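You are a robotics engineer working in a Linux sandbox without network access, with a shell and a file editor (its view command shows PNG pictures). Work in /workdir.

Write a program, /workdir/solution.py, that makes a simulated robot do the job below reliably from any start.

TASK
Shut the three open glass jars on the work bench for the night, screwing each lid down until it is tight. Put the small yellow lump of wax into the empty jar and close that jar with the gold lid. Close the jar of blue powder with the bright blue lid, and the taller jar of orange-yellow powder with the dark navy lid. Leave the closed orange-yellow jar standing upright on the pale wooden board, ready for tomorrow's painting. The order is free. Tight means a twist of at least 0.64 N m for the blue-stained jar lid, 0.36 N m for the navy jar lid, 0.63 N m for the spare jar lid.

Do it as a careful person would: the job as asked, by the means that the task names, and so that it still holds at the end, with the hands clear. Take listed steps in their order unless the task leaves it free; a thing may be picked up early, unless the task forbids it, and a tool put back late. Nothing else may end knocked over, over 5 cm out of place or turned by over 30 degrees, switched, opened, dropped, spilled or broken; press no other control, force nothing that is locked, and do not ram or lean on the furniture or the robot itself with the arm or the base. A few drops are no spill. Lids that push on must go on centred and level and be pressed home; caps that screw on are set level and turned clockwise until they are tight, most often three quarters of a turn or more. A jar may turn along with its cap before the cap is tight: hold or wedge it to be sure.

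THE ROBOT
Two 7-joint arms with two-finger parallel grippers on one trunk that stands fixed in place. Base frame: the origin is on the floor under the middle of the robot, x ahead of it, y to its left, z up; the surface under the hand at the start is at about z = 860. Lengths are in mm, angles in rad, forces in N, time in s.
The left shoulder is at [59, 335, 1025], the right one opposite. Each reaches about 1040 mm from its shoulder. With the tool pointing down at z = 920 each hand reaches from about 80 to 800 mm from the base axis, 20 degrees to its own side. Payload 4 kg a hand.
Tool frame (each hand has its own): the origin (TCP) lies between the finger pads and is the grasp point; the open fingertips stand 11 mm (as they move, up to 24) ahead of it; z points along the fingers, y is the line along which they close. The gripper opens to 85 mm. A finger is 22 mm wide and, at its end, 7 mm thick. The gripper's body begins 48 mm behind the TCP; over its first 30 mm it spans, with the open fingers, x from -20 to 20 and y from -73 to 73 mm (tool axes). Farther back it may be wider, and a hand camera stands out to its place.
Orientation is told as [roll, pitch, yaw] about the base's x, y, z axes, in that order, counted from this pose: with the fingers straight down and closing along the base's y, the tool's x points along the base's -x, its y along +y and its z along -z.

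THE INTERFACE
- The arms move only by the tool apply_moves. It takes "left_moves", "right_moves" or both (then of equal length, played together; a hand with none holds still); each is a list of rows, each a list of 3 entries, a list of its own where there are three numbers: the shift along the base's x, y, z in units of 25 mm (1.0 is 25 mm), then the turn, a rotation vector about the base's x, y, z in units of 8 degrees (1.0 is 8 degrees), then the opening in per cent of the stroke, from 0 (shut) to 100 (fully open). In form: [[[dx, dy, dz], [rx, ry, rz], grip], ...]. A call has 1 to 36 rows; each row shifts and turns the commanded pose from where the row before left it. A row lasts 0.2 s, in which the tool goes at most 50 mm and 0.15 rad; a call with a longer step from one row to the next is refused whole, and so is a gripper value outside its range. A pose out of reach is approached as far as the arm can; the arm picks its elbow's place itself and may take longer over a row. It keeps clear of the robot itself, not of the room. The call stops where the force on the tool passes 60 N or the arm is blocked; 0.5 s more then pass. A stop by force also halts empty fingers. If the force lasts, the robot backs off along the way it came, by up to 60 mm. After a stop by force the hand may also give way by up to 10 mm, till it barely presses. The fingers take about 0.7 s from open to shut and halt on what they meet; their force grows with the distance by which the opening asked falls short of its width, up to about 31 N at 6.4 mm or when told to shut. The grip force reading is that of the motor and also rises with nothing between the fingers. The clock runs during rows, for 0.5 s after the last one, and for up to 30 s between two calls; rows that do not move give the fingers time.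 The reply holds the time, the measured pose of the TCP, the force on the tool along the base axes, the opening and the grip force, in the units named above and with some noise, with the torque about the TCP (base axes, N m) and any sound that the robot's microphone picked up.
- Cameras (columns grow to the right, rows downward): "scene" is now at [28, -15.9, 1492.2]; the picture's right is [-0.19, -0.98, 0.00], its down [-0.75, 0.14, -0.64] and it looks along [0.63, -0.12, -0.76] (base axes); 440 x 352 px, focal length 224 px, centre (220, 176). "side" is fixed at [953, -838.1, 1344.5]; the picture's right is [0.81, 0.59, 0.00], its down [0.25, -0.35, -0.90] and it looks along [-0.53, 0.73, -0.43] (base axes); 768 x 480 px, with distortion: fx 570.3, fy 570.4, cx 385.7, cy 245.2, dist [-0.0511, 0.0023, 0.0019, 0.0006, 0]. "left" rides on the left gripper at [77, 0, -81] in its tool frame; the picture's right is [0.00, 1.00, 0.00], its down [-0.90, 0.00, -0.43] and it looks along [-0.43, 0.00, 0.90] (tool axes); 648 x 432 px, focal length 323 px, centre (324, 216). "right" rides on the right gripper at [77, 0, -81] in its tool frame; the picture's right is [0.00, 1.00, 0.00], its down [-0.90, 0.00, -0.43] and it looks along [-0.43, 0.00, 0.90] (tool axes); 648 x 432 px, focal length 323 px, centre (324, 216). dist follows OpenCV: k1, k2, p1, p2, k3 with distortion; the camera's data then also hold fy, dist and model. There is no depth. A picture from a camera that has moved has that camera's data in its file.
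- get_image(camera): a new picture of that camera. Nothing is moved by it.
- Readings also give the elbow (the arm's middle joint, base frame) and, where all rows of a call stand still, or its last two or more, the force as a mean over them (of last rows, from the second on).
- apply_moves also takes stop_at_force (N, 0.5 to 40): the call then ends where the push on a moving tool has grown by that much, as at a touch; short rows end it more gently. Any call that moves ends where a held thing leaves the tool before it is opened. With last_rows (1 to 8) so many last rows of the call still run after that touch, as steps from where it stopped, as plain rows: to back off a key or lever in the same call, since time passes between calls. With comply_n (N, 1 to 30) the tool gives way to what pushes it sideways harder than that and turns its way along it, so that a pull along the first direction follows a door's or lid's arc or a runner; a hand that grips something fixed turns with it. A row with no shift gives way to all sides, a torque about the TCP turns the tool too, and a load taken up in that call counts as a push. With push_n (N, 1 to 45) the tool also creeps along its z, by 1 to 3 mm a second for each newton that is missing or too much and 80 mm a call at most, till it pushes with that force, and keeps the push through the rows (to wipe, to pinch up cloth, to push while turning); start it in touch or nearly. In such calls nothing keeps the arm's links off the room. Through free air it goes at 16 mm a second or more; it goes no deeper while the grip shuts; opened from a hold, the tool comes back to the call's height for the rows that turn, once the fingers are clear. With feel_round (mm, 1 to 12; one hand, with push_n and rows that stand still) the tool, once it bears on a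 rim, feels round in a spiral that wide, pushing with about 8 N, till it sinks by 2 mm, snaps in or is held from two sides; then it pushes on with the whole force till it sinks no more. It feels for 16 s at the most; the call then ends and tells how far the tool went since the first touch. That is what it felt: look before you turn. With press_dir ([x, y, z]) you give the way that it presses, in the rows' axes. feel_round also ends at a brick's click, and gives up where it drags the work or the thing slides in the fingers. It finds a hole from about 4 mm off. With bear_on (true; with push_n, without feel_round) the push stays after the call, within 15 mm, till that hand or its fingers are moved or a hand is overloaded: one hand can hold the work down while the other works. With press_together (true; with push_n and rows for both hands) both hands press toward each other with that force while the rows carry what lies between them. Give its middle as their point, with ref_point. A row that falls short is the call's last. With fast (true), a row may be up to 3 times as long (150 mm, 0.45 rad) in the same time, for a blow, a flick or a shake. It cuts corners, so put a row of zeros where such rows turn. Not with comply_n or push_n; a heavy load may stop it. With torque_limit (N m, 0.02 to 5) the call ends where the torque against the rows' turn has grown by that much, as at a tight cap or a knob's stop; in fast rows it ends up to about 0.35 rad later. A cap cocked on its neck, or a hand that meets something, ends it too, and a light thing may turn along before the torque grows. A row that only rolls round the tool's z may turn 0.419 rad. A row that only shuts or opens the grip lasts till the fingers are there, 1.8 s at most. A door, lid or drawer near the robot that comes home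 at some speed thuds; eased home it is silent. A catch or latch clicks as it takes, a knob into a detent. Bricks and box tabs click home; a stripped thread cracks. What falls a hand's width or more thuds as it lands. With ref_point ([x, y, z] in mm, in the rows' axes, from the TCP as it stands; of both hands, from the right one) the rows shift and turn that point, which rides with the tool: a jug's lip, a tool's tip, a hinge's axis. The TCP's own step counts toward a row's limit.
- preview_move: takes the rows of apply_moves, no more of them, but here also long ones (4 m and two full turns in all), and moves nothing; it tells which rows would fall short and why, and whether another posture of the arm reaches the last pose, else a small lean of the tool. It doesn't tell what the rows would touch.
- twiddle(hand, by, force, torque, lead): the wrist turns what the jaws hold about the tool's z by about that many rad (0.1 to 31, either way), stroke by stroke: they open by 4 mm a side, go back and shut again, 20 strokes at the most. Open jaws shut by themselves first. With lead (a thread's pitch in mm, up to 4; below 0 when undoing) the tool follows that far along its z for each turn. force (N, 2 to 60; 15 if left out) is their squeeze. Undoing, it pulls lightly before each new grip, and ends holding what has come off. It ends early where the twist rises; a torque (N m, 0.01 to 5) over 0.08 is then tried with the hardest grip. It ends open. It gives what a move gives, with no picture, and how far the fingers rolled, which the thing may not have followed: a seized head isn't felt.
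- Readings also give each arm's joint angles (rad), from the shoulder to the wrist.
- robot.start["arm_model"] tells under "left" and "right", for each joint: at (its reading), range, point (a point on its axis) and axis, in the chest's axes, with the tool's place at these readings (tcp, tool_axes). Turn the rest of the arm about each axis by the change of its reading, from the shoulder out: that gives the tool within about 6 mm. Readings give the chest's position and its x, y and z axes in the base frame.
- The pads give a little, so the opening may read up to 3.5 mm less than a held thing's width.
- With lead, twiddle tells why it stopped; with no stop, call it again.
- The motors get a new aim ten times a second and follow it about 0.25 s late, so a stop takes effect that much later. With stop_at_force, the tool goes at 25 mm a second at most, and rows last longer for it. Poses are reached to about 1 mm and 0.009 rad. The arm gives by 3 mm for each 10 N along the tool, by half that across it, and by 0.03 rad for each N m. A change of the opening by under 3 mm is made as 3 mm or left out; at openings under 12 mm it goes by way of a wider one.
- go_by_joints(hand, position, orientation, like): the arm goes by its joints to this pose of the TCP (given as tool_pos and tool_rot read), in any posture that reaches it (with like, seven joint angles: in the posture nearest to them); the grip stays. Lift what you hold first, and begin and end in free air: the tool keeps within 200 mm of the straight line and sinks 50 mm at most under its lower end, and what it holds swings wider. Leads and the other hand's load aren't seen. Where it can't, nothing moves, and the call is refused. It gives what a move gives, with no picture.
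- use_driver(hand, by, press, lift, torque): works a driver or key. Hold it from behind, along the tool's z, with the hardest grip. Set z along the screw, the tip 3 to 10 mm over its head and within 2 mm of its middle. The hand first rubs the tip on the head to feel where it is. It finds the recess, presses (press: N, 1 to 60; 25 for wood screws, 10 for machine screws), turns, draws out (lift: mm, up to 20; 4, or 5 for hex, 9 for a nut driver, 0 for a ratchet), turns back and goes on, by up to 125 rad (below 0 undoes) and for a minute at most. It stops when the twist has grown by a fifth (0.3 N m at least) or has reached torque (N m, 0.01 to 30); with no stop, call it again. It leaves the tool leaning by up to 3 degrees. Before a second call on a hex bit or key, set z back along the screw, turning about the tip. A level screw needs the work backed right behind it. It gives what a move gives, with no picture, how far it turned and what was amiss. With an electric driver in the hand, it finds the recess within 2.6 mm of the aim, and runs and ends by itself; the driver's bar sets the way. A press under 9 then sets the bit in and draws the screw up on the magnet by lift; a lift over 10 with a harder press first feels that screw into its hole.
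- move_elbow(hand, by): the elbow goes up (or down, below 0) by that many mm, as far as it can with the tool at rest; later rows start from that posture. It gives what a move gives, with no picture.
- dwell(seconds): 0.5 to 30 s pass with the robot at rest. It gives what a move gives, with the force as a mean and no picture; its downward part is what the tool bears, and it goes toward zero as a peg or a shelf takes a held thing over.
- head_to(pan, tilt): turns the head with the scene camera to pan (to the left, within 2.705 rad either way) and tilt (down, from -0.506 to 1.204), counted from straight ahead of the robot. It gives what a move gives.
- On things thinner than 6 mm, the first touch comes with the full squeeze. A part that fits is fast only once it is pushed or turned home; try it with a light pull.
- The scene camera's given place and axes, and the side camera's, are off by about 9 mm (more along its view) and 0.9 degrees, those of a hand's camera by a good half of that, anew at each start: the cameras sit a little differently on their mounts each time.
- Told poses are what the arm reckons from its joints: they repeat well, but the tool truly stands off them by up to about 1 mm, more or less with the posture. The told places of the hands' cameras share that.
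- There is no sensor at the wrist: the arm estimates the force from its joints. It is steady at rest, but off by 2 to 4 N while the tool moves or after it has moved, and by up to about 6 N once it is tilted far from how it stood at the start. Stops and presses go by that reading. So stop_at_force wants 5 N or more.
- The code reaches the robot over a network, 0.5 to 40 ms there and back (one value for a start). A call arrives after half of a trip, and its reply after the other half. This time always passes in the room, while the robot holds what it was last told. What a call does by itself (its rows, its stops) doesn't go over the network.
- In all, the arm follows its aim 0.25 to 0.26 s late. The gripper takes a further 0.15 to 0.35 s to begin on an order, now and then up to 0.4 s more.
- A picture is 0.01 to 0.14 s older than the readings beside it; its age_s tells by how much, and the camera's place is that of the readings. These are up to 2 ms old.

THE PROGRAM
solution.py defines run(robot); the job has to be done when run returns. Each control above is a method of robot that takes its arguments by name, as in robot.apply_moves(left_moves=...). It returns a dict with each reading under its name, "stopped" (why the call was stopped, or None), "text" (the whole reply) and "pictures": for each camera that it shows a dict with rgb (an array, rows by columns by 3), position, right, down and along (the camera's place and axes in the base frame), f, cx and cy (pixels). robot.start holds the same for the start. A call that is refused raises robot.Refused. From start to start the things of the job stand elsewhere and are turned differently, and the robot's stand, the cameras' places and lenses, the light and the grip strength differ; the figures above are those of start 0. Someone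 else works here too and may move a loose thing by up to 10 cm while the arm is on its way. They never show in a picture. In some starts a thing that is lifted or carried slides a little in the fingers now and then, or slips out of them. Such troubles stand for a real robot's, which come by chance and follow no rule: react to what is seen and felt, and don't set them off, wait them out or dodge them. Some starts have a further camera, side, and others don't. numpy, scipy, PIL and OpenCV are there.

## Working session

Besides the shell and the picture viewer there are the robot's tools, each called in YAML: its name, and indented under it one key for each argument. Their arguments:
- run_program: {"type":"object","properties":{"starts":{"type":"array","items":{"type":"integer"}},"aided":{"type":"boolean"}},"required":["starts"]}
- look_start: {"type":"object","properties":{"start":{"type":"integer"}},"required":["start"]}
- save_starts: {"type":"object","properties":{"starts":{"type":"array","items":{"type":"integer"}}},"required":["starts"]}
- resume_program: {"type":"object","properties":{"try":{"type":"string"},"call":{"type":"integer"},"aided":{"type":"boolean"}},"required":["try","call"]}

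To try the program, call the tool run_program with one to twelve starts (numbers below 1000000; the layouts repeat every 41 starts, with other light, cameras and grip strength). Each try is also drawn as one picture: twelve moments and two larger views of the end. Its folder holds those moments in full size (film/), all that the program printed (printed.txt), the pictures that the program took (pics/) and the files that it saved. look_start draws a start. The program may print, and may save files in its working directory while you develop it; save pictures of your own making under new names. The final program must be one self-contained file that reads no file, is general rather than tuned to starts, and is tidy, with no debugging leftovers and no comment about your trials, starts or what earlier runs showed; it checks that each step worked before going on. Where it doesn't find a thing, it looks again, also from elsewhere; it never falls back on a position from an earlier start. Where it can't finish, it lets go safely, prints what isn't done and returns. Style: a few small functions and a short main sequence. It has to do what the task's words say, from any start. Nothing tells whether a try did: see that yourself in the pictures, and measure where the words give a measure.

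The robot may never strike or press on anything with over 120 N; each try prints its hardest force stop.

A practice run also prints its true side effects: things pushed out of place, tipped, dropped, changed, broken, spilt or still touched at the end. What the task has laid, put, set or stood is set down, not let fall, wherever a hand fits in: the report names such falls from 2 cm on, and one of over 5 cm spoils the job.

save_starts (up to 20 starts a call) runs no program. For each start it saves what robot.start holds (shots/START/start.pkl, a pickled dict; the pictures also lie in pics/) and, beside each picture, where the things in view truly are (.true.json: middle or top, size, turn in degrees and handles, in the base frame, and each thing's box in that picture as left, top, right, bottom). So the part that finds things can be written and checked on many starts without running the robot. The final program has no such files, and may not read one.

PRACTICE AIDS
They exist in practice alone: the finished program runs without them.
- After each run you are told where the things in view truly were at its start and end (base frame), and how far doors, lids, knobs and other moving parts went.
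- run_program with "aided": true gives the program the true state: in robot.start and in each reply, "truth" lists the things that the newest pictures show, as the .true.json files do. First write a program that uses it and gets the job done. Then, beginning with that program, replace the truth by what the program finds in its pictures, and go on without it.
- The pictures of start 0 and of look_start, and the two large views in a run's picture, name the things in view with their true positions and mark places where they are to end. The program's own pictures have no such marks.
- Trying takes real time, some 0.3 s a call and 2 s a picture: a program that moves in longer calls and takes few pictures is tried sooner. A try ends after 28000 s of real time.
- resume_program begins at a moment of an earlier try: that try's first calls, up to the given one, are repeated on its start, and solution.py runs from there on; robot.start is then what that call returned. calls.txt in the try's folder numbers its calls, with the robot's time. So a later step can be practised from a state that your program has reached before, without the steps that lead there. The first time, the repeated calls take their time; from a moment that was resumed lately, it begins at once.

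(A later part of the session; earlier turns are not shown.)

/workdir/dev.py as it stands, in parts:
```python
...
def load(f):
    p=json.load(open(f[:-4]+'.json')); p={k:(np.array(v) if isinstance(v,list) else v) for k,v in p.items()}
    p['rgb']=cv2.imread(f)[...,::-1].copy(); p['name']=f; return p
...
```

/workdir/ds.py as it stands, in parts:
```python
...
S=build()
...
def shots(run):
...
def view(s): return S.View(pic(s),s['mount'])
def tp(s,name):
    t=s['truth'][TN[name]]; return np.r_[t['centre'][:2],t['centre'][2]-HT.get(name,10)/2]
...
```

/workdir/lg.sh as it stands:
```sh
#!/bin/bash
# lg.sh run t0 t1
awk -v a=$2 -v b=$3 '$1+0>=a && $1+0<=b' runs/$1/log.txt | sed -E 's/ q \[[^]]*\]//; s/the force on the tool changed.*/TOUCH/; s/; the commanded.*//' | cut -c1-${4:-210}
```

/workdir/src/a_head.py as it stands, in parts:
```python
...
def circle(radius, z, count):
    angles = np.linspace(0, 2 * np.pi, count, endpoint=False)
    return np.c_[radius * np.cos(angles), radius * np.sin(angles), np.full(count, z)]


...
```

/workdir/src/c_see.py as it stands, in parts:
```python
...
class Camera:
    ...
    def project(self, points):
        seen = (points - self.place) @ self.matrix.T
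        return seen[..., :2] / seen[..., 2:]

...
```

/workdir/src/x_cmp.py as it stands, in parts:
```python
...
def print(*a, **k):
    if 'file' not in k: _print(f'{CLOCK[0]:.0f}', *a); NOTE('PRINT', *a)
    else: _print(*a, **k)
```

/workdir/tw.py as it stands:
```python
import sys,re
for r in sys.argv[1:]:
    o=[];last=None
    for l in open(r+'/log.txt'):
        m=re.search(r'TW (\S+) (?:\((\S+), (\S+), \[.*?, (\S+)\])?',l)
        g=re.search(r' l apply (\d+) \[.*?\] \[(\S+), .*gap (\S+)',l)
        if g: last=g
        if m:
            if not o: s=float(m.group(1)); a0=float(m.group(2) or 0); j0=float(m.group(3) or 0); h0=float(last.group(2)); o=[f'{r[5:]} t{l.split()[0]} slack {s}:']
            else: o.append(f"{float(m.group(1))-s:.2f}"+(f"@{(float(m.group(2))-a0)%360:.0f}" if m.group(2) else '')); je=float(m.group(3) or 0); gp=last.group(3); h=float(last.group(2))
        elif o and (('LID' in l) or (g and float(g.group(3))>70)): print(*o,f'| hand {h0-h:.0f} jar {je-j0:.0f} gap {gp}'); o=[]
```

run_program:
  starts: [46,47,9,10,11,12,14,15]
  aided: true

```text
start 46: the program ran to its end; ended at 585 s after 302 calls; force stops 0; side effects: none; picture: runs/022_start46/film.png
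truly, at the start (base frame, mm): wax lump middle [375.0, -183.0, 865.0], turned -44.0 degrees; spare jar middle [559.0, 110.0, 903.0], turned -6.0 degrees; blue pigment jar middle [862.0, 281.0, 903.0], turned 24.0 degrees; ochre pigment jar middle [698.0, -94.0, 918.0], turned 75.0 degrees; birch painting panel middle [518.0, -388.0, 869.0], turned -3.0 degrees; navy jar lid middle [340.0, 50.0, 865.0], turned -90.0 degrees; white tissue middle [497.0, -74.0, 861.0], its own corners [[468.0, 0.0, 861.0], [427.0, -112.0, 860.0], [525.0, -148.0, 860.0], [566.0, -36.0, 862.0]], 100% lying open; lilac tissue middle [499.0, -53.0, 860.0], its own corners [[477.0, 24.0, 860.0], [426.0, -85.0, 860.0], [521.0, -129.0, 860.0], [572.0, -21.0, 860.0]], 100% lying open; pencil middle [521.0, 8.0, 863.0], turned 157.0 degrees; spare jar lid middle [280.0, 300.0, 865.0], turned -90.0 degrees; blue-stained jar lid middle [380.0, 350.0, 865.0], turned -90.0 degrees; tin of yellow wax middle [711.0, 8.0, 918.0], turned -90.0 degrees
truly, at the end (base frame, mm): wax lump middle [566.0, 111.0, 870.0], turned -50.0 degrees; spare jar middle [556.0, 110.0, 903.0], turned -11.0 degrees; blue pigment jar middle [863.0, 282.0, 903.0], turned 26.0 degrees; ochre pigment jar middle [517.0, -387.0, 936.0], turned 75.0 degrees; birch painting panel middle [518.0, -388.0, 869.0], turned -3.0 degrees; navy jar lid middle [517.0, -387.0, 991.0], turned -177.0 degrees; batch stamp middle [380.0, -520.0, 899.0], turned -90.0 degrees; pigment spoon middle [500.0, 425.0, 867.0], turned 5.0 degrees; sponge middle [530.0, -520.0, 876.0]; granite grinding slab middle [515.0, 585.0, 870.0], turned -87.0 degrees; recipe card middle [230.0, -580.0, 860.0], its own corners [[188.0, -519.0, 860.0], [196.0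, -646.0, 860.0], [272.0, -641.0, 860.0], [263.0, -514.0, 860.0]], 100% lying open; spare jar lid middle [556.0, 110.0, 943.0], turned 170.0 degrees; right hot plate heat dial middle [699.0, 475.0, 903.0], turned to 210.0 degrees (shut 210.0, open 0.0)
truly, parts that move: right hot plate heat dial turns from 210 (shut) to 0 (open) degrees: 210 at the start, 210 to 210 on the way, 210 at the end; paint cleaner spray trigger turns from 0 (shut) to 20 (open) degrees: -0 at the start, -0 to -0 on the way, -0 at the end; timer dial turns from 0 (shut) to 355 (open) degrees: 0 at the start, 0 to 0 on the way, 0 at the end

start 47: the program ran to its end; ended at 544 s after 291 calls; force stops 0; side effects: none; picture: runs/022_start47/film.png
truly, at the start (base frame, mm): wax lump middle [430.0, 133.0, 865.0], turned 38.0 degrees; spare jar middle [445.0, 201.0, 903.0], turned -105.0 degrees; blue pigment jar middle [882.0, 265.0, 903.0], turned 52.0 degrees; ochre pigment jar middle [703.0, -118.0, 918.0], turned -42.0 degrees; birch painting panel middle [703.0, -308.0, 869.0], turned -57.0 degrees; navy jar lid middle [340.0, 50.0, 865.0], turned -90.0 degrees; white tissue middle [497.0, -74.0, 861.0], its own corners [[468.0, 0.0, 861.0], [427.0, -112.0, 860.0], [525.0, -148.0, 860.0], [566.0, -36.0, 862.0]], 100% lying open; lilac tissue middle [499.0, -53.0, 860.0], its own corners [[477.0, 24.0, 860.0], [426.0, -84.0, 860.0], [521.0, -129.0, 860.0], [572.0, -21.0, 860.0]], 100% lying open; spare jar lid middle [280.0, 300.0, 865.0], turned -90.0 degrees; pencil middle [521.0, 8.0, 863.0], turned 157.0 degrees; blue-stained jar lid middle [380.0, 350.0, 865.0], turned -90.0 degrees; dried dye root middle [723.0, -111.0, 952.0], turned -72.0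 degrees; tin of yellow wax middle [711.0, 8.0, 918.0], turned -90.0 degrees
truly, at the end (base frame, mm): wax lump middle [437.0, 196.0, 870.0], turned 49.0 degrees; spare jar middle [444.0, 201.0, 903.0], turned -105.0 degrees; blue pigment jar middle [883.0, 264.0, 903.0], turned 49.0 degrees; ochre pigment jar middle [712.0, -313.0, 936.0], turned -42.0 degrees; birch painting panel middle [703.0, -308.0, 869.0], turned -57.0 degrees; spare jar lid middle [444.0, 201.0, 943.0], turned -174.0 degrees; batch stamp middle [380.0, -520.0, 899.0], turned -90.0 degrees; pigment spoon middle [500.0, 425.0, 867.0], turned 5.0 degrees; sponge middle [530.0, -520.0, 876.0]; granite grinding slab middle [515.0, 585.0, 870.0], turned -87.0 degrees; navy jar lid middle [712.0, -313.0, 991.0], turned 177.0 degrees; recipe card middle [230.0, -580.0, 860.0], its own corners [[188.0, -519.0, 860.0], [197.0, -646.0, 860.0], [272.0, -641.0, 860.0], [263.0, -514.0, 860.0]], 100% lying open; right hot plate heat dial middle [698.0, 475.0, 903.0], turned to 210.0 degrees (shut 210.0, open 0.0)
truly, parts that move: right hot plate heat dial turns from 210 (shut) to 0 (open) degrees: 210 at the start, 210 to 210 on the way, 210 at the end; paint cleaner spray trigger turns from 0 (shut) to 20 (open) degrees: -0 at the start, -0 to -0 on the way, -0 at the end; timer dial turns from 0 (shut) to 355 (open) degrees: 0 at the start, 0 to 0 on the way, 0 at the end

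start 9: the program ran to its end; ended at 1036 s after 446 calls; force stops 0; side effects: none; picture: runs/022_start9/film.png
truly, at the start (base frame, mm): wax lump middle [458.0, -200.0, 865.0], turned -115.0 degrees; spare jar middle [336.0, 206.0, 903.0], turned -62.0 degrees; blue pigment jar middle [682.0, 241.0, 903.0], turned -156.0 degrees; ochre pigment jar middle [892.0, -190.0, 918.0], turned 130.0 degrees; birch painting panel middle [484.0, -400.0, 869.0], turned -136.0 degrees; navy jar lid middle [490.0, 0.0, 865.0], turned -90.0 degrees; white tissue middle [647.0, -124.0, 861.0], its own corners [[618.0, -50.0, 861.0], [577.0, -162.0, 860.0], [675.0, -198.0, 860.0], [716.0, -86.0, 862.0]], 100% lying open; lilac tissue middle [649.0, -103.0, 860.0], its own corners [[627.0, -26.0, 860.0], [576.0, -135.0, 860.0], [671.0, -179.0, 860.0], [722.0, -71.0, 860.0]], 100% lying open; spare jar lid middle [430.0, 250.0, 865.0], turned -90.0 degrees; pencil middle [671.0, -42.0, 863.0], turned 157.0 degrees; blue-stained jar lid middle [530.0, 300.0, 865.0], turned -90.0 degrees
truly, at the end (base frame, mm): wax lump middle [524.0, 117.0, 870.0], turned -92.0 degrees; spare jar middle [522.0, 110.0, 903.0], turned -57.0 degrees; blue pigment jar middle [681.0, 241.0, 903.0], turned -156.0 degrees; ochre pigment jar middle [483.0, -403.0, 936.0], turned 126.0 degrees; birch painting panel middle [484.0, -400.0, 869.0], turned -136.0 degrees; navy jar lid middle [483.0, -403.0, 991.0], turned 176.0 degrees; batch stamp middle [530.0, -570.0, 899.0], turned -90.0 degrees; recipe card middle [380.0, -630.0, 860.0], its own corners [[338.0, -569.0, 860.0], [346.0, -696.0, 860.0], [422.0, -691.0, 860.0], [413.0, -564.0, 860.0]], 100% lying open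; spare jar lid middle [522.0, 110.0, 943.0], turned -170.0 degrees; blue-stained jar lid middle [681.0, 241.0, 943.0], turned 173.0 degrees; weighing dish middle [450.0, 690.0, 875.0], turned -90.0 degrees
truly, parts that move: right hot plate heat dial turns from 210 (shut) to 0 (open) degrees: 210 at the start, 210 to 210 on the way, 210 at the end
260 While trying to put the wax into the empty jar: there is no room to close the empty jar.
547 While trying to put the jar with the wax back: the empty jar is not to be seen.
676 While trying to put the jar with the wax back: the empty jar is not to be seen.
799 While trying to put the jar with the wax back: the empty jar is not to be seen.
927 While trying to put the jar with the wax back: the empty jar is not to be seen.
938 Not done: put the jar with the wax back.

start 10: the program ran to its end; ended at 706 s after 386 calls; force stops 0; side effects: none; picture: runs/022_start10/film.png
truly, at the start (base frame, mm): wax lump middle [511.0, -174.0, 865.0], turned -82.0 degrees; spare jar middle [771.0, 64.0, 903.0], turned -27.0 degrees; blue pigment jar middle [775.0, 231.0, 903.0], turned 25.0 degrees; ochre pigment jar middle [894.0, -158.0, 918.0], turned 176.0 degrees; birch painting panel middle [611.0, -333.0, 869.0], turned -1.0 degrees; spare jar lid middle [480.0, 250.0, 865.0], turned -90.0 degrees; navy jar lid middle [540.0, 0.0, 865.0], turned -90.0 degrees; blue-stained jar lid middle [580.0, 300.0, 865.0], turned -90.0 degrees
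truly, at the end (base frame, mm): wax lump middle [769.0, 52.0, 870.0], turned -92.0 degrees; spare jar middle [773.0, 62.0, 903.0], turned -27.0 degrees; blue pigment jar middle [775.0, 230.0, 903.0], turned 8.0 degrees; ochre pigment jar middle [608.0, -332.0, 936.0], turned 177.0 degrees; birch painting panel middle [611.0, -333.0, 869.0], turned -1.0 degrees; navy jar lid middle [608.0, -332.0, 991.0], turned 171.0 degrees; batch stamp middle [580.0, -570.0, 899.0], turned -90.0 degrees; recipe card middle [430.0, -630.0, 860.0], its own corners [[388.0, -569.0, 860.0], [396.0, -696.0, 860.0], [472.0, -691.0, 860.0], [463.0, -564.0, 860.0]], 100% lying open
truly, parts that move: right hot plate heat dial turns from 210 (shut) to 0 (open) degrees: 210 at the start, 210 to 210 on the way, 210 at the end
127 While trying to close the orange-yellow jar: the orange-yellow jar slipped out of the fingers.

start 11: the program ran to its end; ended at 569 s after 304 calls; force stops 0; side effects: none; picture: runs/022_start11/film.png
truly, at the start (base frame, mm): wax lump middle [434.0, -105.0, 865.0], turned 12.0 degrees; spare jar middle [504.0, 137.0, 903.0], turned -158.0 degrees; blue pigment jar middle [751.0, 324.0, 903.0], turned -9.0 degrees; ochre pigment jar middle [612.0, 206.0, 918.0], turned -5.0 degrees; birch painting panel middle [522.0, -366.0, 869.0], turned 96.0 degrees; navy jar lid middle [490.0, 50.0, 865.0], turned -90.0 degrees; spare jar lid middle [430.0, 300.0, 865.0], turned -90.0 degrees; blue-stained jar lid middle [530.0, 350.0, 865.0], turned -90.0 degrees; white tissue middle [647.0, -74.0, 861.0], its own corners [[618.0, 0.0, 861.0], [577.0, -112.0, 860.0], [675.0, -148.0, 860.0], [716.0, -36.0, 862.0]], 100% lying open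; lilac tissue middle [649.0, -53.0, 860.0], its own corners [[627.0, 24.0, 860.0], [576.0, -85.0, 860.0], [671.0, -129.0, 860.0], [722.0, -21.0, 860.0]], 100% lying open; pencil middle [671.0, 8.0, 863.0], turned 157.0 degrees
truly, at the end (base frame, mm): wax lump middle [502.0, 135.0, 872.0], turned 30.0 degrees; spare jar middle [504.0, 137.0, 903.0], turned -159.0 degrees; blue pigment jar middle [751.0, 324.0, 903.0], turned -12.0 degrees; ochre pigment jar middle [523.0, -363.0, 936.0], turned -5.0 degrees; birch painting panel middle [522.0, -366.0, 869.0], turned 96.0 degrees; navy jar lid middle [523.0, -363.0, 991.0], turned 150.0 degrees; batch stamp middle [530.0, -520.0, 899.0], turned -90.0 degrees; recipe card middle [380.0, -580.0, 860.0], its own corners [[338.0, -519.0, 860.0], [346.0, -646.0, 860.0], [422.0, -641.0, 860.0], [413.0, -514.0, 860.0]], 100% lying open; spare jar lid middle [504.0, 137.0, 943.0], turned -174.0 degrees
truly, parts that move: right hot plate heat dial turns from 210 (shut) to 0 (open) degrees: 210 at the start, 210 to 210 on the way, 210 at the end

start 12: the program ran to its end; ended at 542 s after 315 calls; force stops 0; side effects: none; picture: runs/022_start12/film.png
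truly, at the start (base frame, mm): wax lump middle [499.0, -67.0, 865.0], turned -53.0 degrees; spare jar middle [374.0, 329.0, 903.0], turned -32.0 degrees; blue pigment jar middle [702.0, 256.0, 903.0], turned -69.0 degrees; ochre pigment jar middle [709.0, 110.0, 918.0], turned 80.0 degrees; birch painting panel middle [749.0, -304.0, 869.0], turned -110.0 degrees; spare jar lid middle [480.0, 300.0, 865.0], turned -90.0 degrees; blue-stained jar lid middle [580.0, 350.0, 865.0], turned -90.0 degrees; navy jar lid middle [540.0, 50.0, 865.0], turned -90.0 degrees
truly, at the end (base frame, mm): wax lump middle [373.0, 337.0, 870.0], turned -64.0 degrees; spare jar middle [376.0, 328.0, 903.0], turned -36.0 degrees; blue pigment jar middle [700.0, 253.0, 903.0], turned -76.0 degrees; ochre pigment jar middle [749.0, -305.0, 936.0], turned 84.0 degrees; birch painting panel middle [749.0, -304.0, 869.0], turned -110.0 degrees; spare jar lid middle [376.0, 328.0, 943.0], turned 170.0 degrees; recipe card middle [430.0, -580.0, 860.0], its own corners [[388.0, -519.0, 860.0], [396.0, -646.0, 860.0], [472.0, -641.0, 860.0], [463.0, -514.0, 860.0]], 100% lying open; batch stamp middle [580.0, -520.0, 899.0], turned -90.0 degrees; blue-stained jar lid middle [700.0, 253.0, 943.0], turned 135.0 degrees; navy jar lid middle [749.0, -305.0, 991.0], turned 155.0 degrees
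truly, parts that move: right hot plate heat dial turns from 210 (shut) to 0 (open) degrees: 210 at the start, 210 to 210 on the way, 210 at the end

start 14: the program ran to its end; ended at 1459 s after 731 calls; force stops 0; side effects: none; picture: runs/022_start14/film.png
truly, at the start (base frame, mm): wax lump middle [463.0, -342.0, 865.0], turned -103.0 degrees; spare jar middle [613.0, 32.0, 903.0], turned 152.0 degrees; blue pigment jar middle [606.0, 240.0, 903.0], turned 62.0 degrees; ochre pigment jar middle [543.0, -242.0, 918.0], turned -50.0 degrees; birch painting panel middle [513.0, -490.0, 869.0], turned -172.0 degrees; dried dye root middle [556.0, -238.0, 951.0], turned -74.0 degrees; dried dye root middle [564.0, -238.0, 952.0], turned -79.0 degrees; spare jar lid middle [380.0, 200.0, 865.0], turned -90.0 degrees; blue-stained jar lid middle [480.0, 250.0, 865.0], turned -90.0 degrees; navy jar lid middle [440.0, -50.0, 865.0], turned -90.0 degrees; white tissue middle [597.0, -174.0, 861.0], its own corners [[568.0, -100.0, 861.0], [527.0, -212.0, 860.0], [625.0, -248.0, 860.0], [666.0, -136.0, 862.0]], 100% lying open; lilac tissue middle [599.0, -153.0, 860.0], its own corners [[577.0, -76.0, 860.0], [526.0, -185.0, 860.0], [621.0, -229.0, 860.0], [672.0, -121.0, 860.0]], 100% lying open; pencil middle [621.0, -92.0, 863.0], turned 157.0 degrees; pigment spoon middle [600.0, 325.0, 867.0], turned 5.0 degrees; typed paper slip middle [730.0, 59.0, 860.0], its own corners [[734.0, 76.0, 860.0], [721.0, 45.0, 860.0], [726.0, 43.0, 860.0], [739.0, 74.0, 860.0]], 100% lying open
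truly, at the end (base frame, mm): wax lump middle [604.0, 33.0, 870.0], turned -167.0 degrees; spare jar middle [614.0, 33.0, 903.0], turned 147.0 degrees; blue pigment jar middle [481.0, 113.0, 903.0], turned 48.0 degrees; ochre pigment jar middle [519.0, -493.0, 936.0], turned -56.0 degrees; birch painting panel middle [513.0, -490.0, 869.0], turned -172.0 degrees; navy jar lid middle [519.0, -493.0, 991.0], turned 169.0 degrees; batch stamp middle [480.0, -620.0, 899.0], turned -90.0 degrees; blue-stained jar lid middle [481.0, 113.0, 943.0], turned 172.0 degrees; weighing dish middle [400.0, 640.0, 875.0], turned -90.0 degrees; granite grinding slab middle [615.0, 485.0, 870.0], turned -87.0 degrees; pigment spoon middle [600.0, 325.0, 867.0], turned 5.0 degrees; porcelain muller middle [535.0, 660.0, 911.0], turned -90.0 degrees; recipe card middle [330.0, -680.0, 860.0], its own corners [[288.0, -619.0, 860.0], [296.0, -746.0, 860.0], [372.0, -741.0, 860.0], [363.0, -614.0, 860.0]], 100% lying open
truly, parts that move: right hot plate heat dial turns from 210 (shut) to 0 (open) degrees: 210 at the start, 210 to 210 on the way, 210 at the end; left hot plate heat dial turns from 210 (shut) to 0 (open) degrees: 210 at the start, 210 to 210 on the way, 210 at the end
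206 While trying to close the orange-yellow jar: the navy lid is not screwed down.
680 While trying to close the jar with the wax: the gold lid is not screwed down.
1103 While trying to put the blue jar back: the blue jar is not to be seen.
1214 While trying to put the blue jar back: the blue jar is not to be seen.
1330 While trying to put the blue jar back: the blue jar is not to be seen.
1447 While trying to put the blue jar back: the blue jar is not to be seen.
1452 Not done: put the blue jar back.

start 15: the program ran to its end; ended at 508 s after 278 calls; force stops 0; side effects: none; picture: runs/022_start15/film.png
truly, at the start (base frame, mm): wax lump middle [595.0, 89.0, 865.0], turned -148.0 degrees; spare jar middle [462.0, 97.0, 903.0], turned 9.0 degrees; blue pigment jar middle [659.0, 288.0, 903.0], turned 154.0 degrees; ochre pigment jar middle [784.0, -172.0, 918.0], turned -84.0 degrees; birch painting panel middle [608.0, -281.0, 869.0], turned 173.0 degrees; spare jar lid middle [430.0, 250.0, 865.0], turned -90.0 degrees; blue-stained jar lid middle [530.0, 300.0, 865.0], turned -90.0 degrees; navy jar lid middle [490.0, 0.0, 865.0], turned -90.0 degrees; white tissue middle [647.0, -124.0, 861.0], its own corners [[618.0, -50.0, 861.0], [577.0, -162.0, 860.0], [675.0, -198.0, 860.0], [716.0, -86.0, 862.0]], 100% lying open; lilac tissue middle [649.0, -103.0, 860.0], its own corners [[627.0, -26.0, 860.0], [576.0, -135.0, 860.0], [671.0, -179.0, 860.0], [722.0, -71.0, 860.0]], 100% lying open; pigment spoon middle [650.0, 375.0, 867.0], turned 5.0 degrees; pencil middle [671.0, -42.0, 863.0], turned 157.0 degrees
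truly, at the end (base frame, mm): wax lump middle [440.0, 99.0, 870.0], turned -77.0 degrees; spare jar middle [462.0, 92.0, 903.0], turned -4.0 degrees; blue pigment jar middle [659.0, 283.0, 903.0], turned 141.0 degrees; ochre pigment jar middle [616.0, -282.0, 936.0], turned -87.0 degrees; birch painting panel middle [608.0, -281.0, 869.0], turned 173.0 degrees; navy jar lid middle [616.0, -282.0, 991.0], turned -167.0 degrees; batch stamp middle [530.0, -570.0, 899.0], turned -90.0 degrees; blue-stained jar lid middle [659.0, 283.0, 943.0], turned 127.0 degrees; recipe card middle [380.0, -630.0, 860.0], its own corners [[338.0, -569.0, 860.0], [346.0, -696.0, 860.0], [422.0, -691.0, 860.0], [413.0, -564.0, 860.0]], 100% lying open; spare jar lid middle [462.0, 92.0, 943.0], turned 174.0 degrees
truly, parts that move: right hot plate heat dial turns from 210 (shut) to 0 (open) degrees: 210 at the start, 210 to 210 on the way, 210 at the end
```

```bash
cd /workdir; ./lg.sh 022_start9 235 262 170 | tail -8; echo ...; ./lg.sh 022_start9 525 560 190; echo; ./lg.sh 022_start9 660 680 190 | grep -E "LOC|PRINT"
```

```text
 256.2 r apply 3 [467.4, -416.1, 1034.2] [40.0, 30.0] gap 85.3 F [1.4, 1.4, -0.4] 
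 257.1 r apply 2 [462.4, -420.6, 1070.9] [40.0, 30.0] gap 85.3 F [2.2, 2.1, 2.9] 
 257.1   LOC spot orange-yellow jar capped | orange-yellow jar [482.6, -403.3, 878.0] fit 0.92 err [-0.4, -0.3, 0.0]
 259.9 r go_by 0 [377.6, -404.4, 1110.1] [0.0, 40.0] gap 85.3 F [2.5, 1.5, -0.4] 
 259.9   LOC spot board | board [474.1, -403.0, 860.0] fit 0.42 err [-9.9, -3.0, 0.0]
 259.9   LOC head free | board [482.6, -406.5, 860.0] fit 0.45 err [-1.4, -6.5, 0.0]
 259.9   LOC spot orange-yellow jar capped | orange-yellow jar [481.5, -403.9, 878.0] fit 0.9 err [-1.5, -0.9, 0.0]
 259.9 PRINT While trying to put the wax into the empty jar: there is no room to close the empty jar.
...
 533.4 r go_by 0 [370.2, -399.7, 1199.8] [10.0, 28.0] gap 85.3 F [4.1, 0.2, 1.2] 
 541.9 l go_by 0 [521.0, 108.7, 1069.9] [90.0, 0.0] gap 85.0 F [-1.0, 0.8, 1.6] 
 541.9   LOC spot empty jar capped | empty jar [521.8, 110.7, 860.0] fit 0.95 err [-0.2, 0.7, 0.0]
 543.0 l apply 3 [521.6, 111.2, 992.3] [90.0, 0.0] gap 85.0 F [-1.8, 0.3, 2.0] 
 543.0   LOC spot empty jar capped | empty jar [521.1, 110.9, 860.0] fit 0.96 err [-0.9, 0.9, 0.0]
 546.7 l apply 15 [521.2, 111.1, 920.7] [90.0, 0.0] gap 85.0 F [-1.9, -0.9, 0.6] 
 546.7   LOC spot empty jar capped | empty jar [521.6, 114.6, 860.0] fit 0.27 err [-0.4, 4.6, 0.0]
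 546.7 PRINT While trying to put the jar with the wax back: the empty jar is not to be seen.
 547.9 l apply 3 [521.9, 110.9, 991.5] [90.0, -0.0] gap 85.0 F [-2.1, -2.5, 0.4] 
 549.0 l apply 3 [521.6, 111.6, 1070.9] [90.0, -0.0] gap 85.0 F [-0.8, -2.4, -1.1] 
 557.5 l go_by 0 [369.9, 399.9, 1200.4] [-10.0, 28.0] gap 85.0 F [0.5, -1.2, 0.0] 
 559.3 l go_by 0 [370.3, 399.5, 1199.6] [-27.0, 28.0] gap 85.0 F [1.6, 0.7, 0.1] 

 671.0   LOC spot empty jar capped | empty jar [521.8, 110.4, 860.0] fit 0.95 err [-0.2, 0.4, 0.0]
 672.2   LOC spot empty jar capped | empty jar [521.5, 110.7, 860.0] fit 0.96 err [-0.5, 0.7, 0.0]
 675.9   LOC spot empty jar capped | empty jar [521.5, 113.4, 860.0] fit 0.27 err [-0.5, 3.4, 0.0]
 675.9 PRINT While trying to put the jar with the wax back: the empty jar is not to be seen.
```

```bash
cd /workdir; python tw.py runs/022_start14; grep -E "LID|PRINT|LOC (rim|spot blue)" runs/022_start14/log.txt | cut -c1-200
```

```text
022_start14 t186.0 slack -0.11: 0.48@33 0.27@36 0.43@38 0.35@40 0.39@43 0.39@46 0.53@45 0.75@45 0.55@46 0.53@46 | hand 55 jar -5 gap 63.6
022_start14 t351.6 slack -0.14: 0.46@1 0.75@1 0.96@1 | hand 12 jar -2 gap 62.3
022_start14 t551.9 slack 0.11: 0.29@26 0.35@29 0.38@32 0.48@34 0.48@37 0.55@37 0.43@37 0.39@37 0.25@37 0.13@37 0.39@37 0.62@38 0.61@40 0.55@43 0.65@46 0.77@46 0.39@46 0.37@46 0.25@46 0.27@45 0.29@45 0.21@45 0.21@46 0.60@46 0.84@46 | hand 94 jar -2 gap 60.8
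022_start14 t591.3 slack 0.1: 0.42@359 0.40@359 0.40@359 0.47@359 0.57@0 0.57@0 0.56@0 0.52@0 0.44@359 0.36@359 0.25@0 0.20@0 0.46@0 0.61@0 0.87@0 0.54@0 0.58@0 0.54@0 0.48@0 0.34@359 0.26@359 0.39@359 0.34@0 0.47@0 0.82@0 0.68@0 0.47@0 0.38@0 0.38@0 0.30@359 0.22@359 -0.12@0 0.25@0 0.70@0 | hand 94 jar -2 gap 60.4
022_start14 t638.6 slack 0.06: 0.48@359 0.39@359 0.50@359 0.39@0 0.55@0 0.56@0 0.62@0 0.59@0 0.53@359 0.51@359 0.44@359 0.27@0 0.23@0 0.62@0 0.80@0 0.45@0 0.44@0 0.44@359 0.34@359 0.28@359 0.20@0 0.42@359 0.56@0 0.74@0 0.32@0 0.50@0 0.55@0 0.33@359 0.32@359 0.26@0 0.21@0 0.05@0 | hand 92 jar -1 gap 60.4
022_start14 t836.5 slack 0.17: 0.53@0 0.63@0 0.51@0 0.49@0 0.41@0 0.42@0 0.27@359 0.06@0 0.17@359 0.63@0 0.68@0 0.25@0 0.48@0 0.41@0 0.37@0 0.22@359 0.22@359 0.27@359 0.43@0 0.31@0 0.56@0 0.49@0 0.41@0 0.37@0 0.35@359 0.11@359 0.18@359 | hand 93 jar -2 gap 60.8
022_start14 t877.5 slack 0.03: 0.43@359 0.23@359 0.29@359 0.43@0 0.73@0 0.91@359 0.76@0 0.74@0 0.64@0 0.63@0 0.55@359 0.53@359 0.43@0 0.45@0 0.22@0 0.64@0 0.98@0 1.01@359 0.62@0 0.68@0 0.39@359 0.48@359 0.35@359 0.35@0 0.11@0 0.35@0 0.49@0 0.77@0 0.50@0 0.52@0 0.54@0 0.29@359 0.34@359 0.17@0 0.12@0 | hand 93 jar -1 gap 60.8
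022_start14 t1036.7 slack 0.0: 0.37@27 0.46@29 0.38@32 0.56@35 0.50@37 0.73@39 0.66@41 0.77@43 0.82@45 0.51@44 0.60@44 0.46@45 0.54@45 0.76@45 0.52@44 0.48@45 0.23@45 0.22@45 0.06@45 0.30@45 0.58@44 0.90@45 0.64@45 0.58@45 0.52@45 0.48@45 0.41@44 | hand 93 jar -14 gap 61.9
 152.3   LOC rim orange-yellow jar | orange-yellow jar [539.7, 153.2, 860.0] fit 0.89 err [-0.3, 0.2, 0.0]
 172.1   LID navy lid vs seat [0.2, 0.4, 18.7] lean [0.6, 0.3] agree 0.83 err [0.9, 0.6, -1.0] (46.0, -49.0, [539.0, 153.0, 996.0], 0, [540.0, 153.0, 918.0])
 173.3   LID navy lid vs seat [0.1, 0.4, 7.8] lean [0.4, 0.4] agree 0.8 err [0.9, 0.6, -0.9] (46.0, -49.0, [539.0, 153.0, 985.0], 0, [540.0, 153.0, 918.0])
 174.5   LID navy lid vs seat [1.2, 0.1, 7.7] lean [0.6, 0.3] agree 0.82 err [0.9, 0.3, -1.0] (46.0, -49.0, [540.0, 153.0, 985.0], 0, [540.0, 153.0, 918.0])
 177.0   LID navy lid vs seat [1.3, 0.3, -1.3] lean [0.2, 0.5] agree 0.83 err [0.0, 0.5, -1.0] (45.0, -49.0, [541.0, 153.0, 976.0], 0, [541.0, 153.0, 918.0])
 205.8   LID navy lid vs seat [-0.9, -0.3, -3.1] lean [0.8, 2.4] agree 0.68 err [-1.1, -0.1, -0.8] (136.0, -53.0, [540.0, 153.0, 974.0], 1, [539.0, 152.0, 918.0])
 205.8 PRINT While trying to close the orange-yellow jar: the navy lid is not screwed down.
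 341.0   LOC rim orange-yellow jar | orange-yellow jar [541.8, 154.9, 860.0] fit 0.88 err [2.8, 2.9, 0.0]
 361.0   LID navy lid vs seat [-0.8, -2.3, -4.2] lean [0.1, 0.2] agree 0.97 err [1.0, 0.6, -0.9] (135.0, -55.0, [540.0, 152.0, 973.0], 0, [540.0, 152.0, 918.0])
 516.6   LOC rim empty jar | empty jar [496.7, 91.1, 860.0] fit 0.94 err [-0.3, 0.1, 0.0]
 537.7   LID gold lid vs seat [0.3, 0.7, 20.7] lean [0.0, -0.5] agree 1.0 err [-0.1, 0.9, 0.0] (236.0, 152.0, [497.0, 91.0, 967.0], 0, [497.0, 91.0, 903.0])
 538.9   LID gold lid vs seat [-0.7, -0.4, 8.1] lean [-0.3, -0.1] agree 1.0 err [-0.0, 0.7, -0.6] (236.0, 152.0, [496.0, 90.0, 955.0], 0, [497.0, 91.0, 903.0])
 540.1   LID gold lid vs seat [0.1, 0.4, 9.8] lean [-0.1, -0.3] agree 1.0 err [-0.2, 0.5, -0.9] (236.0, 152.0, [497.0, 91.0, 957.0], 0, [497.0, 91.0, 903.0])
 542.9   LID gold lid vs seat [0.5, 0.5, -0.8] lean [-0.5, 0.1] agree 0.97 err [0.1, 0.6, -0.5] (236.0, 152.0, [497.0, 91.0, 946.0], 0, [497.0, 91.0, 903.0])
 680.0   LID gold lid vs seat [1.1, 0.7, -3.9] lean [-0.6, -0.2] agree 0.98 err [-0.2, 0.8, -0.6] (327.0, 149.0, [498.0, 91.0, 943.0], 0, [498.0, 91.0, 903.0])
 680.0 PRINT While trying to close the jar with the wax: the gold lid is not screwed down.
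 822.8   LOC rim empty jar | empty jar [499.0, 93.5, 860.0] fit 0.89 err [1.0, 2.5, 0.0]
 922.4   LID gold lid vs seat [0.7, -0.8, -4.2] lean [-0.5, -0.1] agree 0.95 err [-0.3, 0.7, -0.9] (327.0, 147.0, [500.0, 92.0, 943.0], 0, [500.0, 92.0, 903.0])
 968.0   LOC spot blue jar | blue jar [610.3, 234.3, 860.0] fit 1.02 err [4.3, -5.7, 0.0]
 969.2   LOC spot blue jar | blue jar [611.6, 228.9, 860.0] fit 0.85 err [5.6, -11.1, 0.0]
 972.9   LOC spot blue jar | blue jar [607.5, 237.5, 860.0] fit 0.56 err [1.5, -2.5, 0.0]
 985.9   LOC spot blue jar | blue jar [484.0, 106.3, 860.0] fit 1.02 err [4.0, -6.7, 0.0]
 997.0   LOC spot blue jar | blue jar [479.8, 114.3, 860.0] fit 0.94 err [-0.2, 1.3, 0.0]
 998.6   LOC spot blue jar | blue jar [479.8, 113.5, 860.0] fit 0.91 err [-0.2, 0.5, 0.0]
1002.7   LOC spot blue jar | blue jar [479.5, 113.0, 860.0] fit 0.85 err [-0.5, -0.0, 0.0]
1004.4   LOC rim blue jar | blue jar [480.8, 112.5, 860.0] fit 0.96 err [-0.2, -0.5, 0.0]
1023.9   LID bright blue lid vs seat [0.5, 1.1, 18.9] lean [-0.1, -0.0] agree 0.97 err [0.3, -0.4, -0.8] (146.0, 61.0, [481.0, 114.0, 966.0], 0, [481.0, 113.0, 903.0])
1025.2   LID bright blue lid vs seat [0.0, 0.9, 7.9] lean [0.0, 0.1] agree 1.0 err [-0.2, -0.6, -0.8] (146.0, 61.0, [481.0, 114.0, 955.0], 0, [481.0, 113.0, 903.0])
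1027.7   LID bright blue lid vs seat [0.1, 0.5, -1.1] lean [-0.1, 0.4] agree 0.98 err [-0.1, 0.0, -0.8] (145.0, 61.0, [481.0, 113.0, 946.0], 0, [481.0, 113.0, 903.0])
1075.2   LID bright blue lid vs seat [0.0, 0.7, -4.1] lean [-0.1, 0.1] agree 0.92 err [-0.1, 0.3, -0.8] (236.0, 48.0, [481.0, 113.0, 943.0], 0, [481.0, 113.0, 903.0])
1086.7   LOC spot blue jar capped | blue jar [480.5, 112.2, 860.0] fit 0.9 err [-0.5, -0.8, 0.0]
1098.2   LOC spot blue jar capped | blue jar [481.7, 113.7, 860.0] fit 0.95 err [0.7, 0.7, 0.0]
1099.5   LOC spot blue jar capped | blue jar [481.4, 114.4, 860.0] fit 0.95 err [0.4, 1.4, 0.0]
1103.1   LOC spot blue jar capped | blue jar [483.4, 112.3, 860.0] fit 0.26 err [2.4, -0.7, 0.0]
1103.1 PRINT While trying to put the blue jar back: the blue jar is not to be seen.
1209.6   LOC spot blue jar capped | blue jar [481.2, 113.9, 860.0] fit 0.95 err [0.2, 0.9, 0.0]
1210.8   LOC spot blue jar capped | blue jar [480.9, 114.9, 860.0] fit 0.95 err [-0.1, 1.9, 0.0]
1214.5   LOC spot blue jar capped | blue jar [483.0, 112.5, 860.0] fit 0.26 err [2.0, -0.5, 0.0]
1214.5 PRINT While trying to put the blue jar back: the blue jar is not to be seen.
1325.2   LOC spot blue jar capped | blue jar [481.9, 113.7, 860.0] fit 0.95 err [0.9, 0.7, 0.0]
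1326.4   LOC spot blue jar capped | blue jar [481.4, 114.3, 860.0] fit 0.95 err [0.4, 1.3, 0.0]
1330.0   LOC spot blue jar capped | blue jar [483.7, 111.4, 860.0] fit 0.26 err [2.7, -1.6, 0.0]
1330.0 PRINT While trying to put the blue jar back: the blue jar is not to be seen.
1442.0   LOC spot blue jar capped | blue jar [481.0, 113.7, 860.0] fit 0.94 err [-0.0, 0.7, 0.0]
1443.3   LOC spot blue jar capped | blue jar [480.7, 114.7, 860.0] fit 0.95 err [-0.3, 1.7, 0.0]
1446.9   LOC spot blue jar capped | blue jar [482.1, 112.8, 860.0] fit 0.26 err [1.1, -0.2, 0.0]
1446.9 PRINT While trying to put the blue jar back: the blue jar is not to be seen.
1452.4 PRINT Not done: put the blue jar back.
```

```bash
cd /workdir; python pl.py runs/022_start9; cat mont.py; python - <<'E'
from ds import *
L=shots('runs/022_start14')
sel=[s for s in L if (965<s['t']<990) or (205<s['t']<206) or 1102<s['t']<1104]
ims=[]
for s in sel:
    print(s['t'],s['tag'],s['side'],s['pose'].round(2),s['mount'].round(4),s['file'])
    im=cv2.imread(s['file']); v=view(s)
    if 'blue jar' in s['tag']:
        p=tp(s,'blue jar')
        for r,z in ((27.3,85),(23.6,71.5),(33.5,0)):
            for q in v.project(p+S.circle(r,z,24)): cv2.circle(im,tuple(np.round(q).astype(int).tolist()),1,(0,0,255),-1)
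    ims.append(im)
while len(ims)%3: ims.append(0*ims[0])
cv2.imwrite('v/a.png',np.vstack([np.hstack(ims[i:i+3]) for i in range(0,len(ims),3)]))
for s in L:
    if s['tag']=='survey' and s['side']=='left': pass
import itertools
print([ (round(s['t']),s['side'],s['mount'].round(3).tolist()) for s in pickle.load(open('runs/022_start14/shots.pkl','rb')) if s['tag'].startswith(('rim','spot navy','spot gold','spot bright'))][::3])
E
grep -E "grip" runs/022_start14/calls.txt | head -3
```

```text
runs/022_start9 [('board', 5.6), ('orange', 1.2), ('blue j', 1.1), ('empty ', 0.6), ('navy l', 0.7), ('bright', 0.6), ('gold l', 0.9), ('wax', 1.2)]
  orange [891, -190]->[660, 130] r[10, 42] hold 90 board [384, -398, 1110, 0, 40] r[40, 30] [1.86, 0.55, 0.33, 0.03, 0.08, 0.27] 0.7
  empty  [335, 206]->[520, 110] l[20, 0] wax r[457, -200, 889, 120, 0] 120 hold 75 [1.34, 0.07, 0.22, 0.17, 0.02] 0.6
  blue j [682, 240]->[682, 240] hold 90 [0.36, 0.36, 0.02] 0.5
import sys,cv2,numpy as np
def mont(files,cols,out,scale=1.0,labels=None):
    ims=[cv2.imread(f) if isinstance(f,str) else f for f in files]
    h=max(i.shape[0] for i in ims); w=max(i.shape[1] for i in ims)
    rows=(len(ims)+cols-1)//cols
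    M=np.zeros((rows*h,cols*w,3),np.uint8)
    for k,i in enumerate(ims):
        i=i.copy()
        if labels: cv2.putText(i,str(labels[k]),(4,18),0,0.6,(0,0,255),2)
        M[k//cols*h:k//cols*h+i.shape[0],k%cols*w:k%cols*w+i.shape[1]]=i
    if scale!=1: M=cv2.resize(M,None,fx=scale,fy=scale,interpolation=cv2.INTER_AREA if scale<1 else cv2.INTER_CUBIC)
    cv2.imwrite(out,M)
if __name__=='__main__':
    mont(sys.argv[4:],int(sys.argv[2]),sys.argv[1],float(sys.argv[3]),[f.split('/')[-1][:-4] if len(set(x.split('/')[-1] for x in sys.argv[4:]))>1 else f.split('/')[-3] for f in sys.argv[4:]])
205.8 lid navy lid right [5.353e+02 1.514e+02 9.389e+02 2.600e-01 1.340e+00] [ 8.7220e-01  2.4250e+00  1.2154e+00  2.5000e-03  1.5000e-03 -6.3000e-03] runs/022_start14/pics/115_right.png
968.0 spot blue jar left [ 608.5   243.7  1069.7    -1.22    0.  ] [ 1.0834e+00  1.5510e+00 -4.1105e+00  7.0000e-03  3.5000e-03 -3.1000e-03] runs/022_start14/pics/562_left.png
969.2 spot blue jar left [609.8  234.3  992.1   -1.22   0.  ] [ 1.0834e+00  1.5510e+00 -4.1105e+00  7.0000e-03  3.5000e-03 -3.1000e-03] runs/022_start14/pics/564_left.png
972.9 spot blue jar left [611.7  228.   921.2   -1.22  -0.  ] [ 1.0834e+00  1.5510e+00 -4.1105e+00  7.0000e-03  3.5000e-03 -3.1000e-03] runs/022_start14/pics/567_left.png
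985.9 spot blue jar left [ 4.8390e+02  1.0100e+02  1.0697e+03 -1.2200e+00  1.0000e-02] [ 1.0834e+00  1.5510e+00 -4.1105e+00  7.0000e-03  3.5000e-03 -3.1000e-03] runs/022_start14/pics/577_left.png
1103.1 spot blue jar capped left [482.   113.7  922.1   -1.22  -0.  ] [ 1.0834e+00  1.5510e+00 -4.1105e+00  7.0000e-03  3.5000e-03 -3.1000e-03] runs/022_start14/pics/655_left.png
[(152, 'right', [0.872, 2.425, 1.215, 0.002, 0.001, -0.006]), (164, 'left', [1.131, 1.298, -4.045, 0.006, 0.004, -0.004]), (524, 'left', [1.642, 1.553, -3.818, 0.007, 0.003, -0.004]), (823, 'right', [1.176, 2.519, 1.045, 0.002, 0.001, -0.006]), (1013, 'left', [1.083, 1.551, -4.11, 0.007, 0.004, -0.003])]
```

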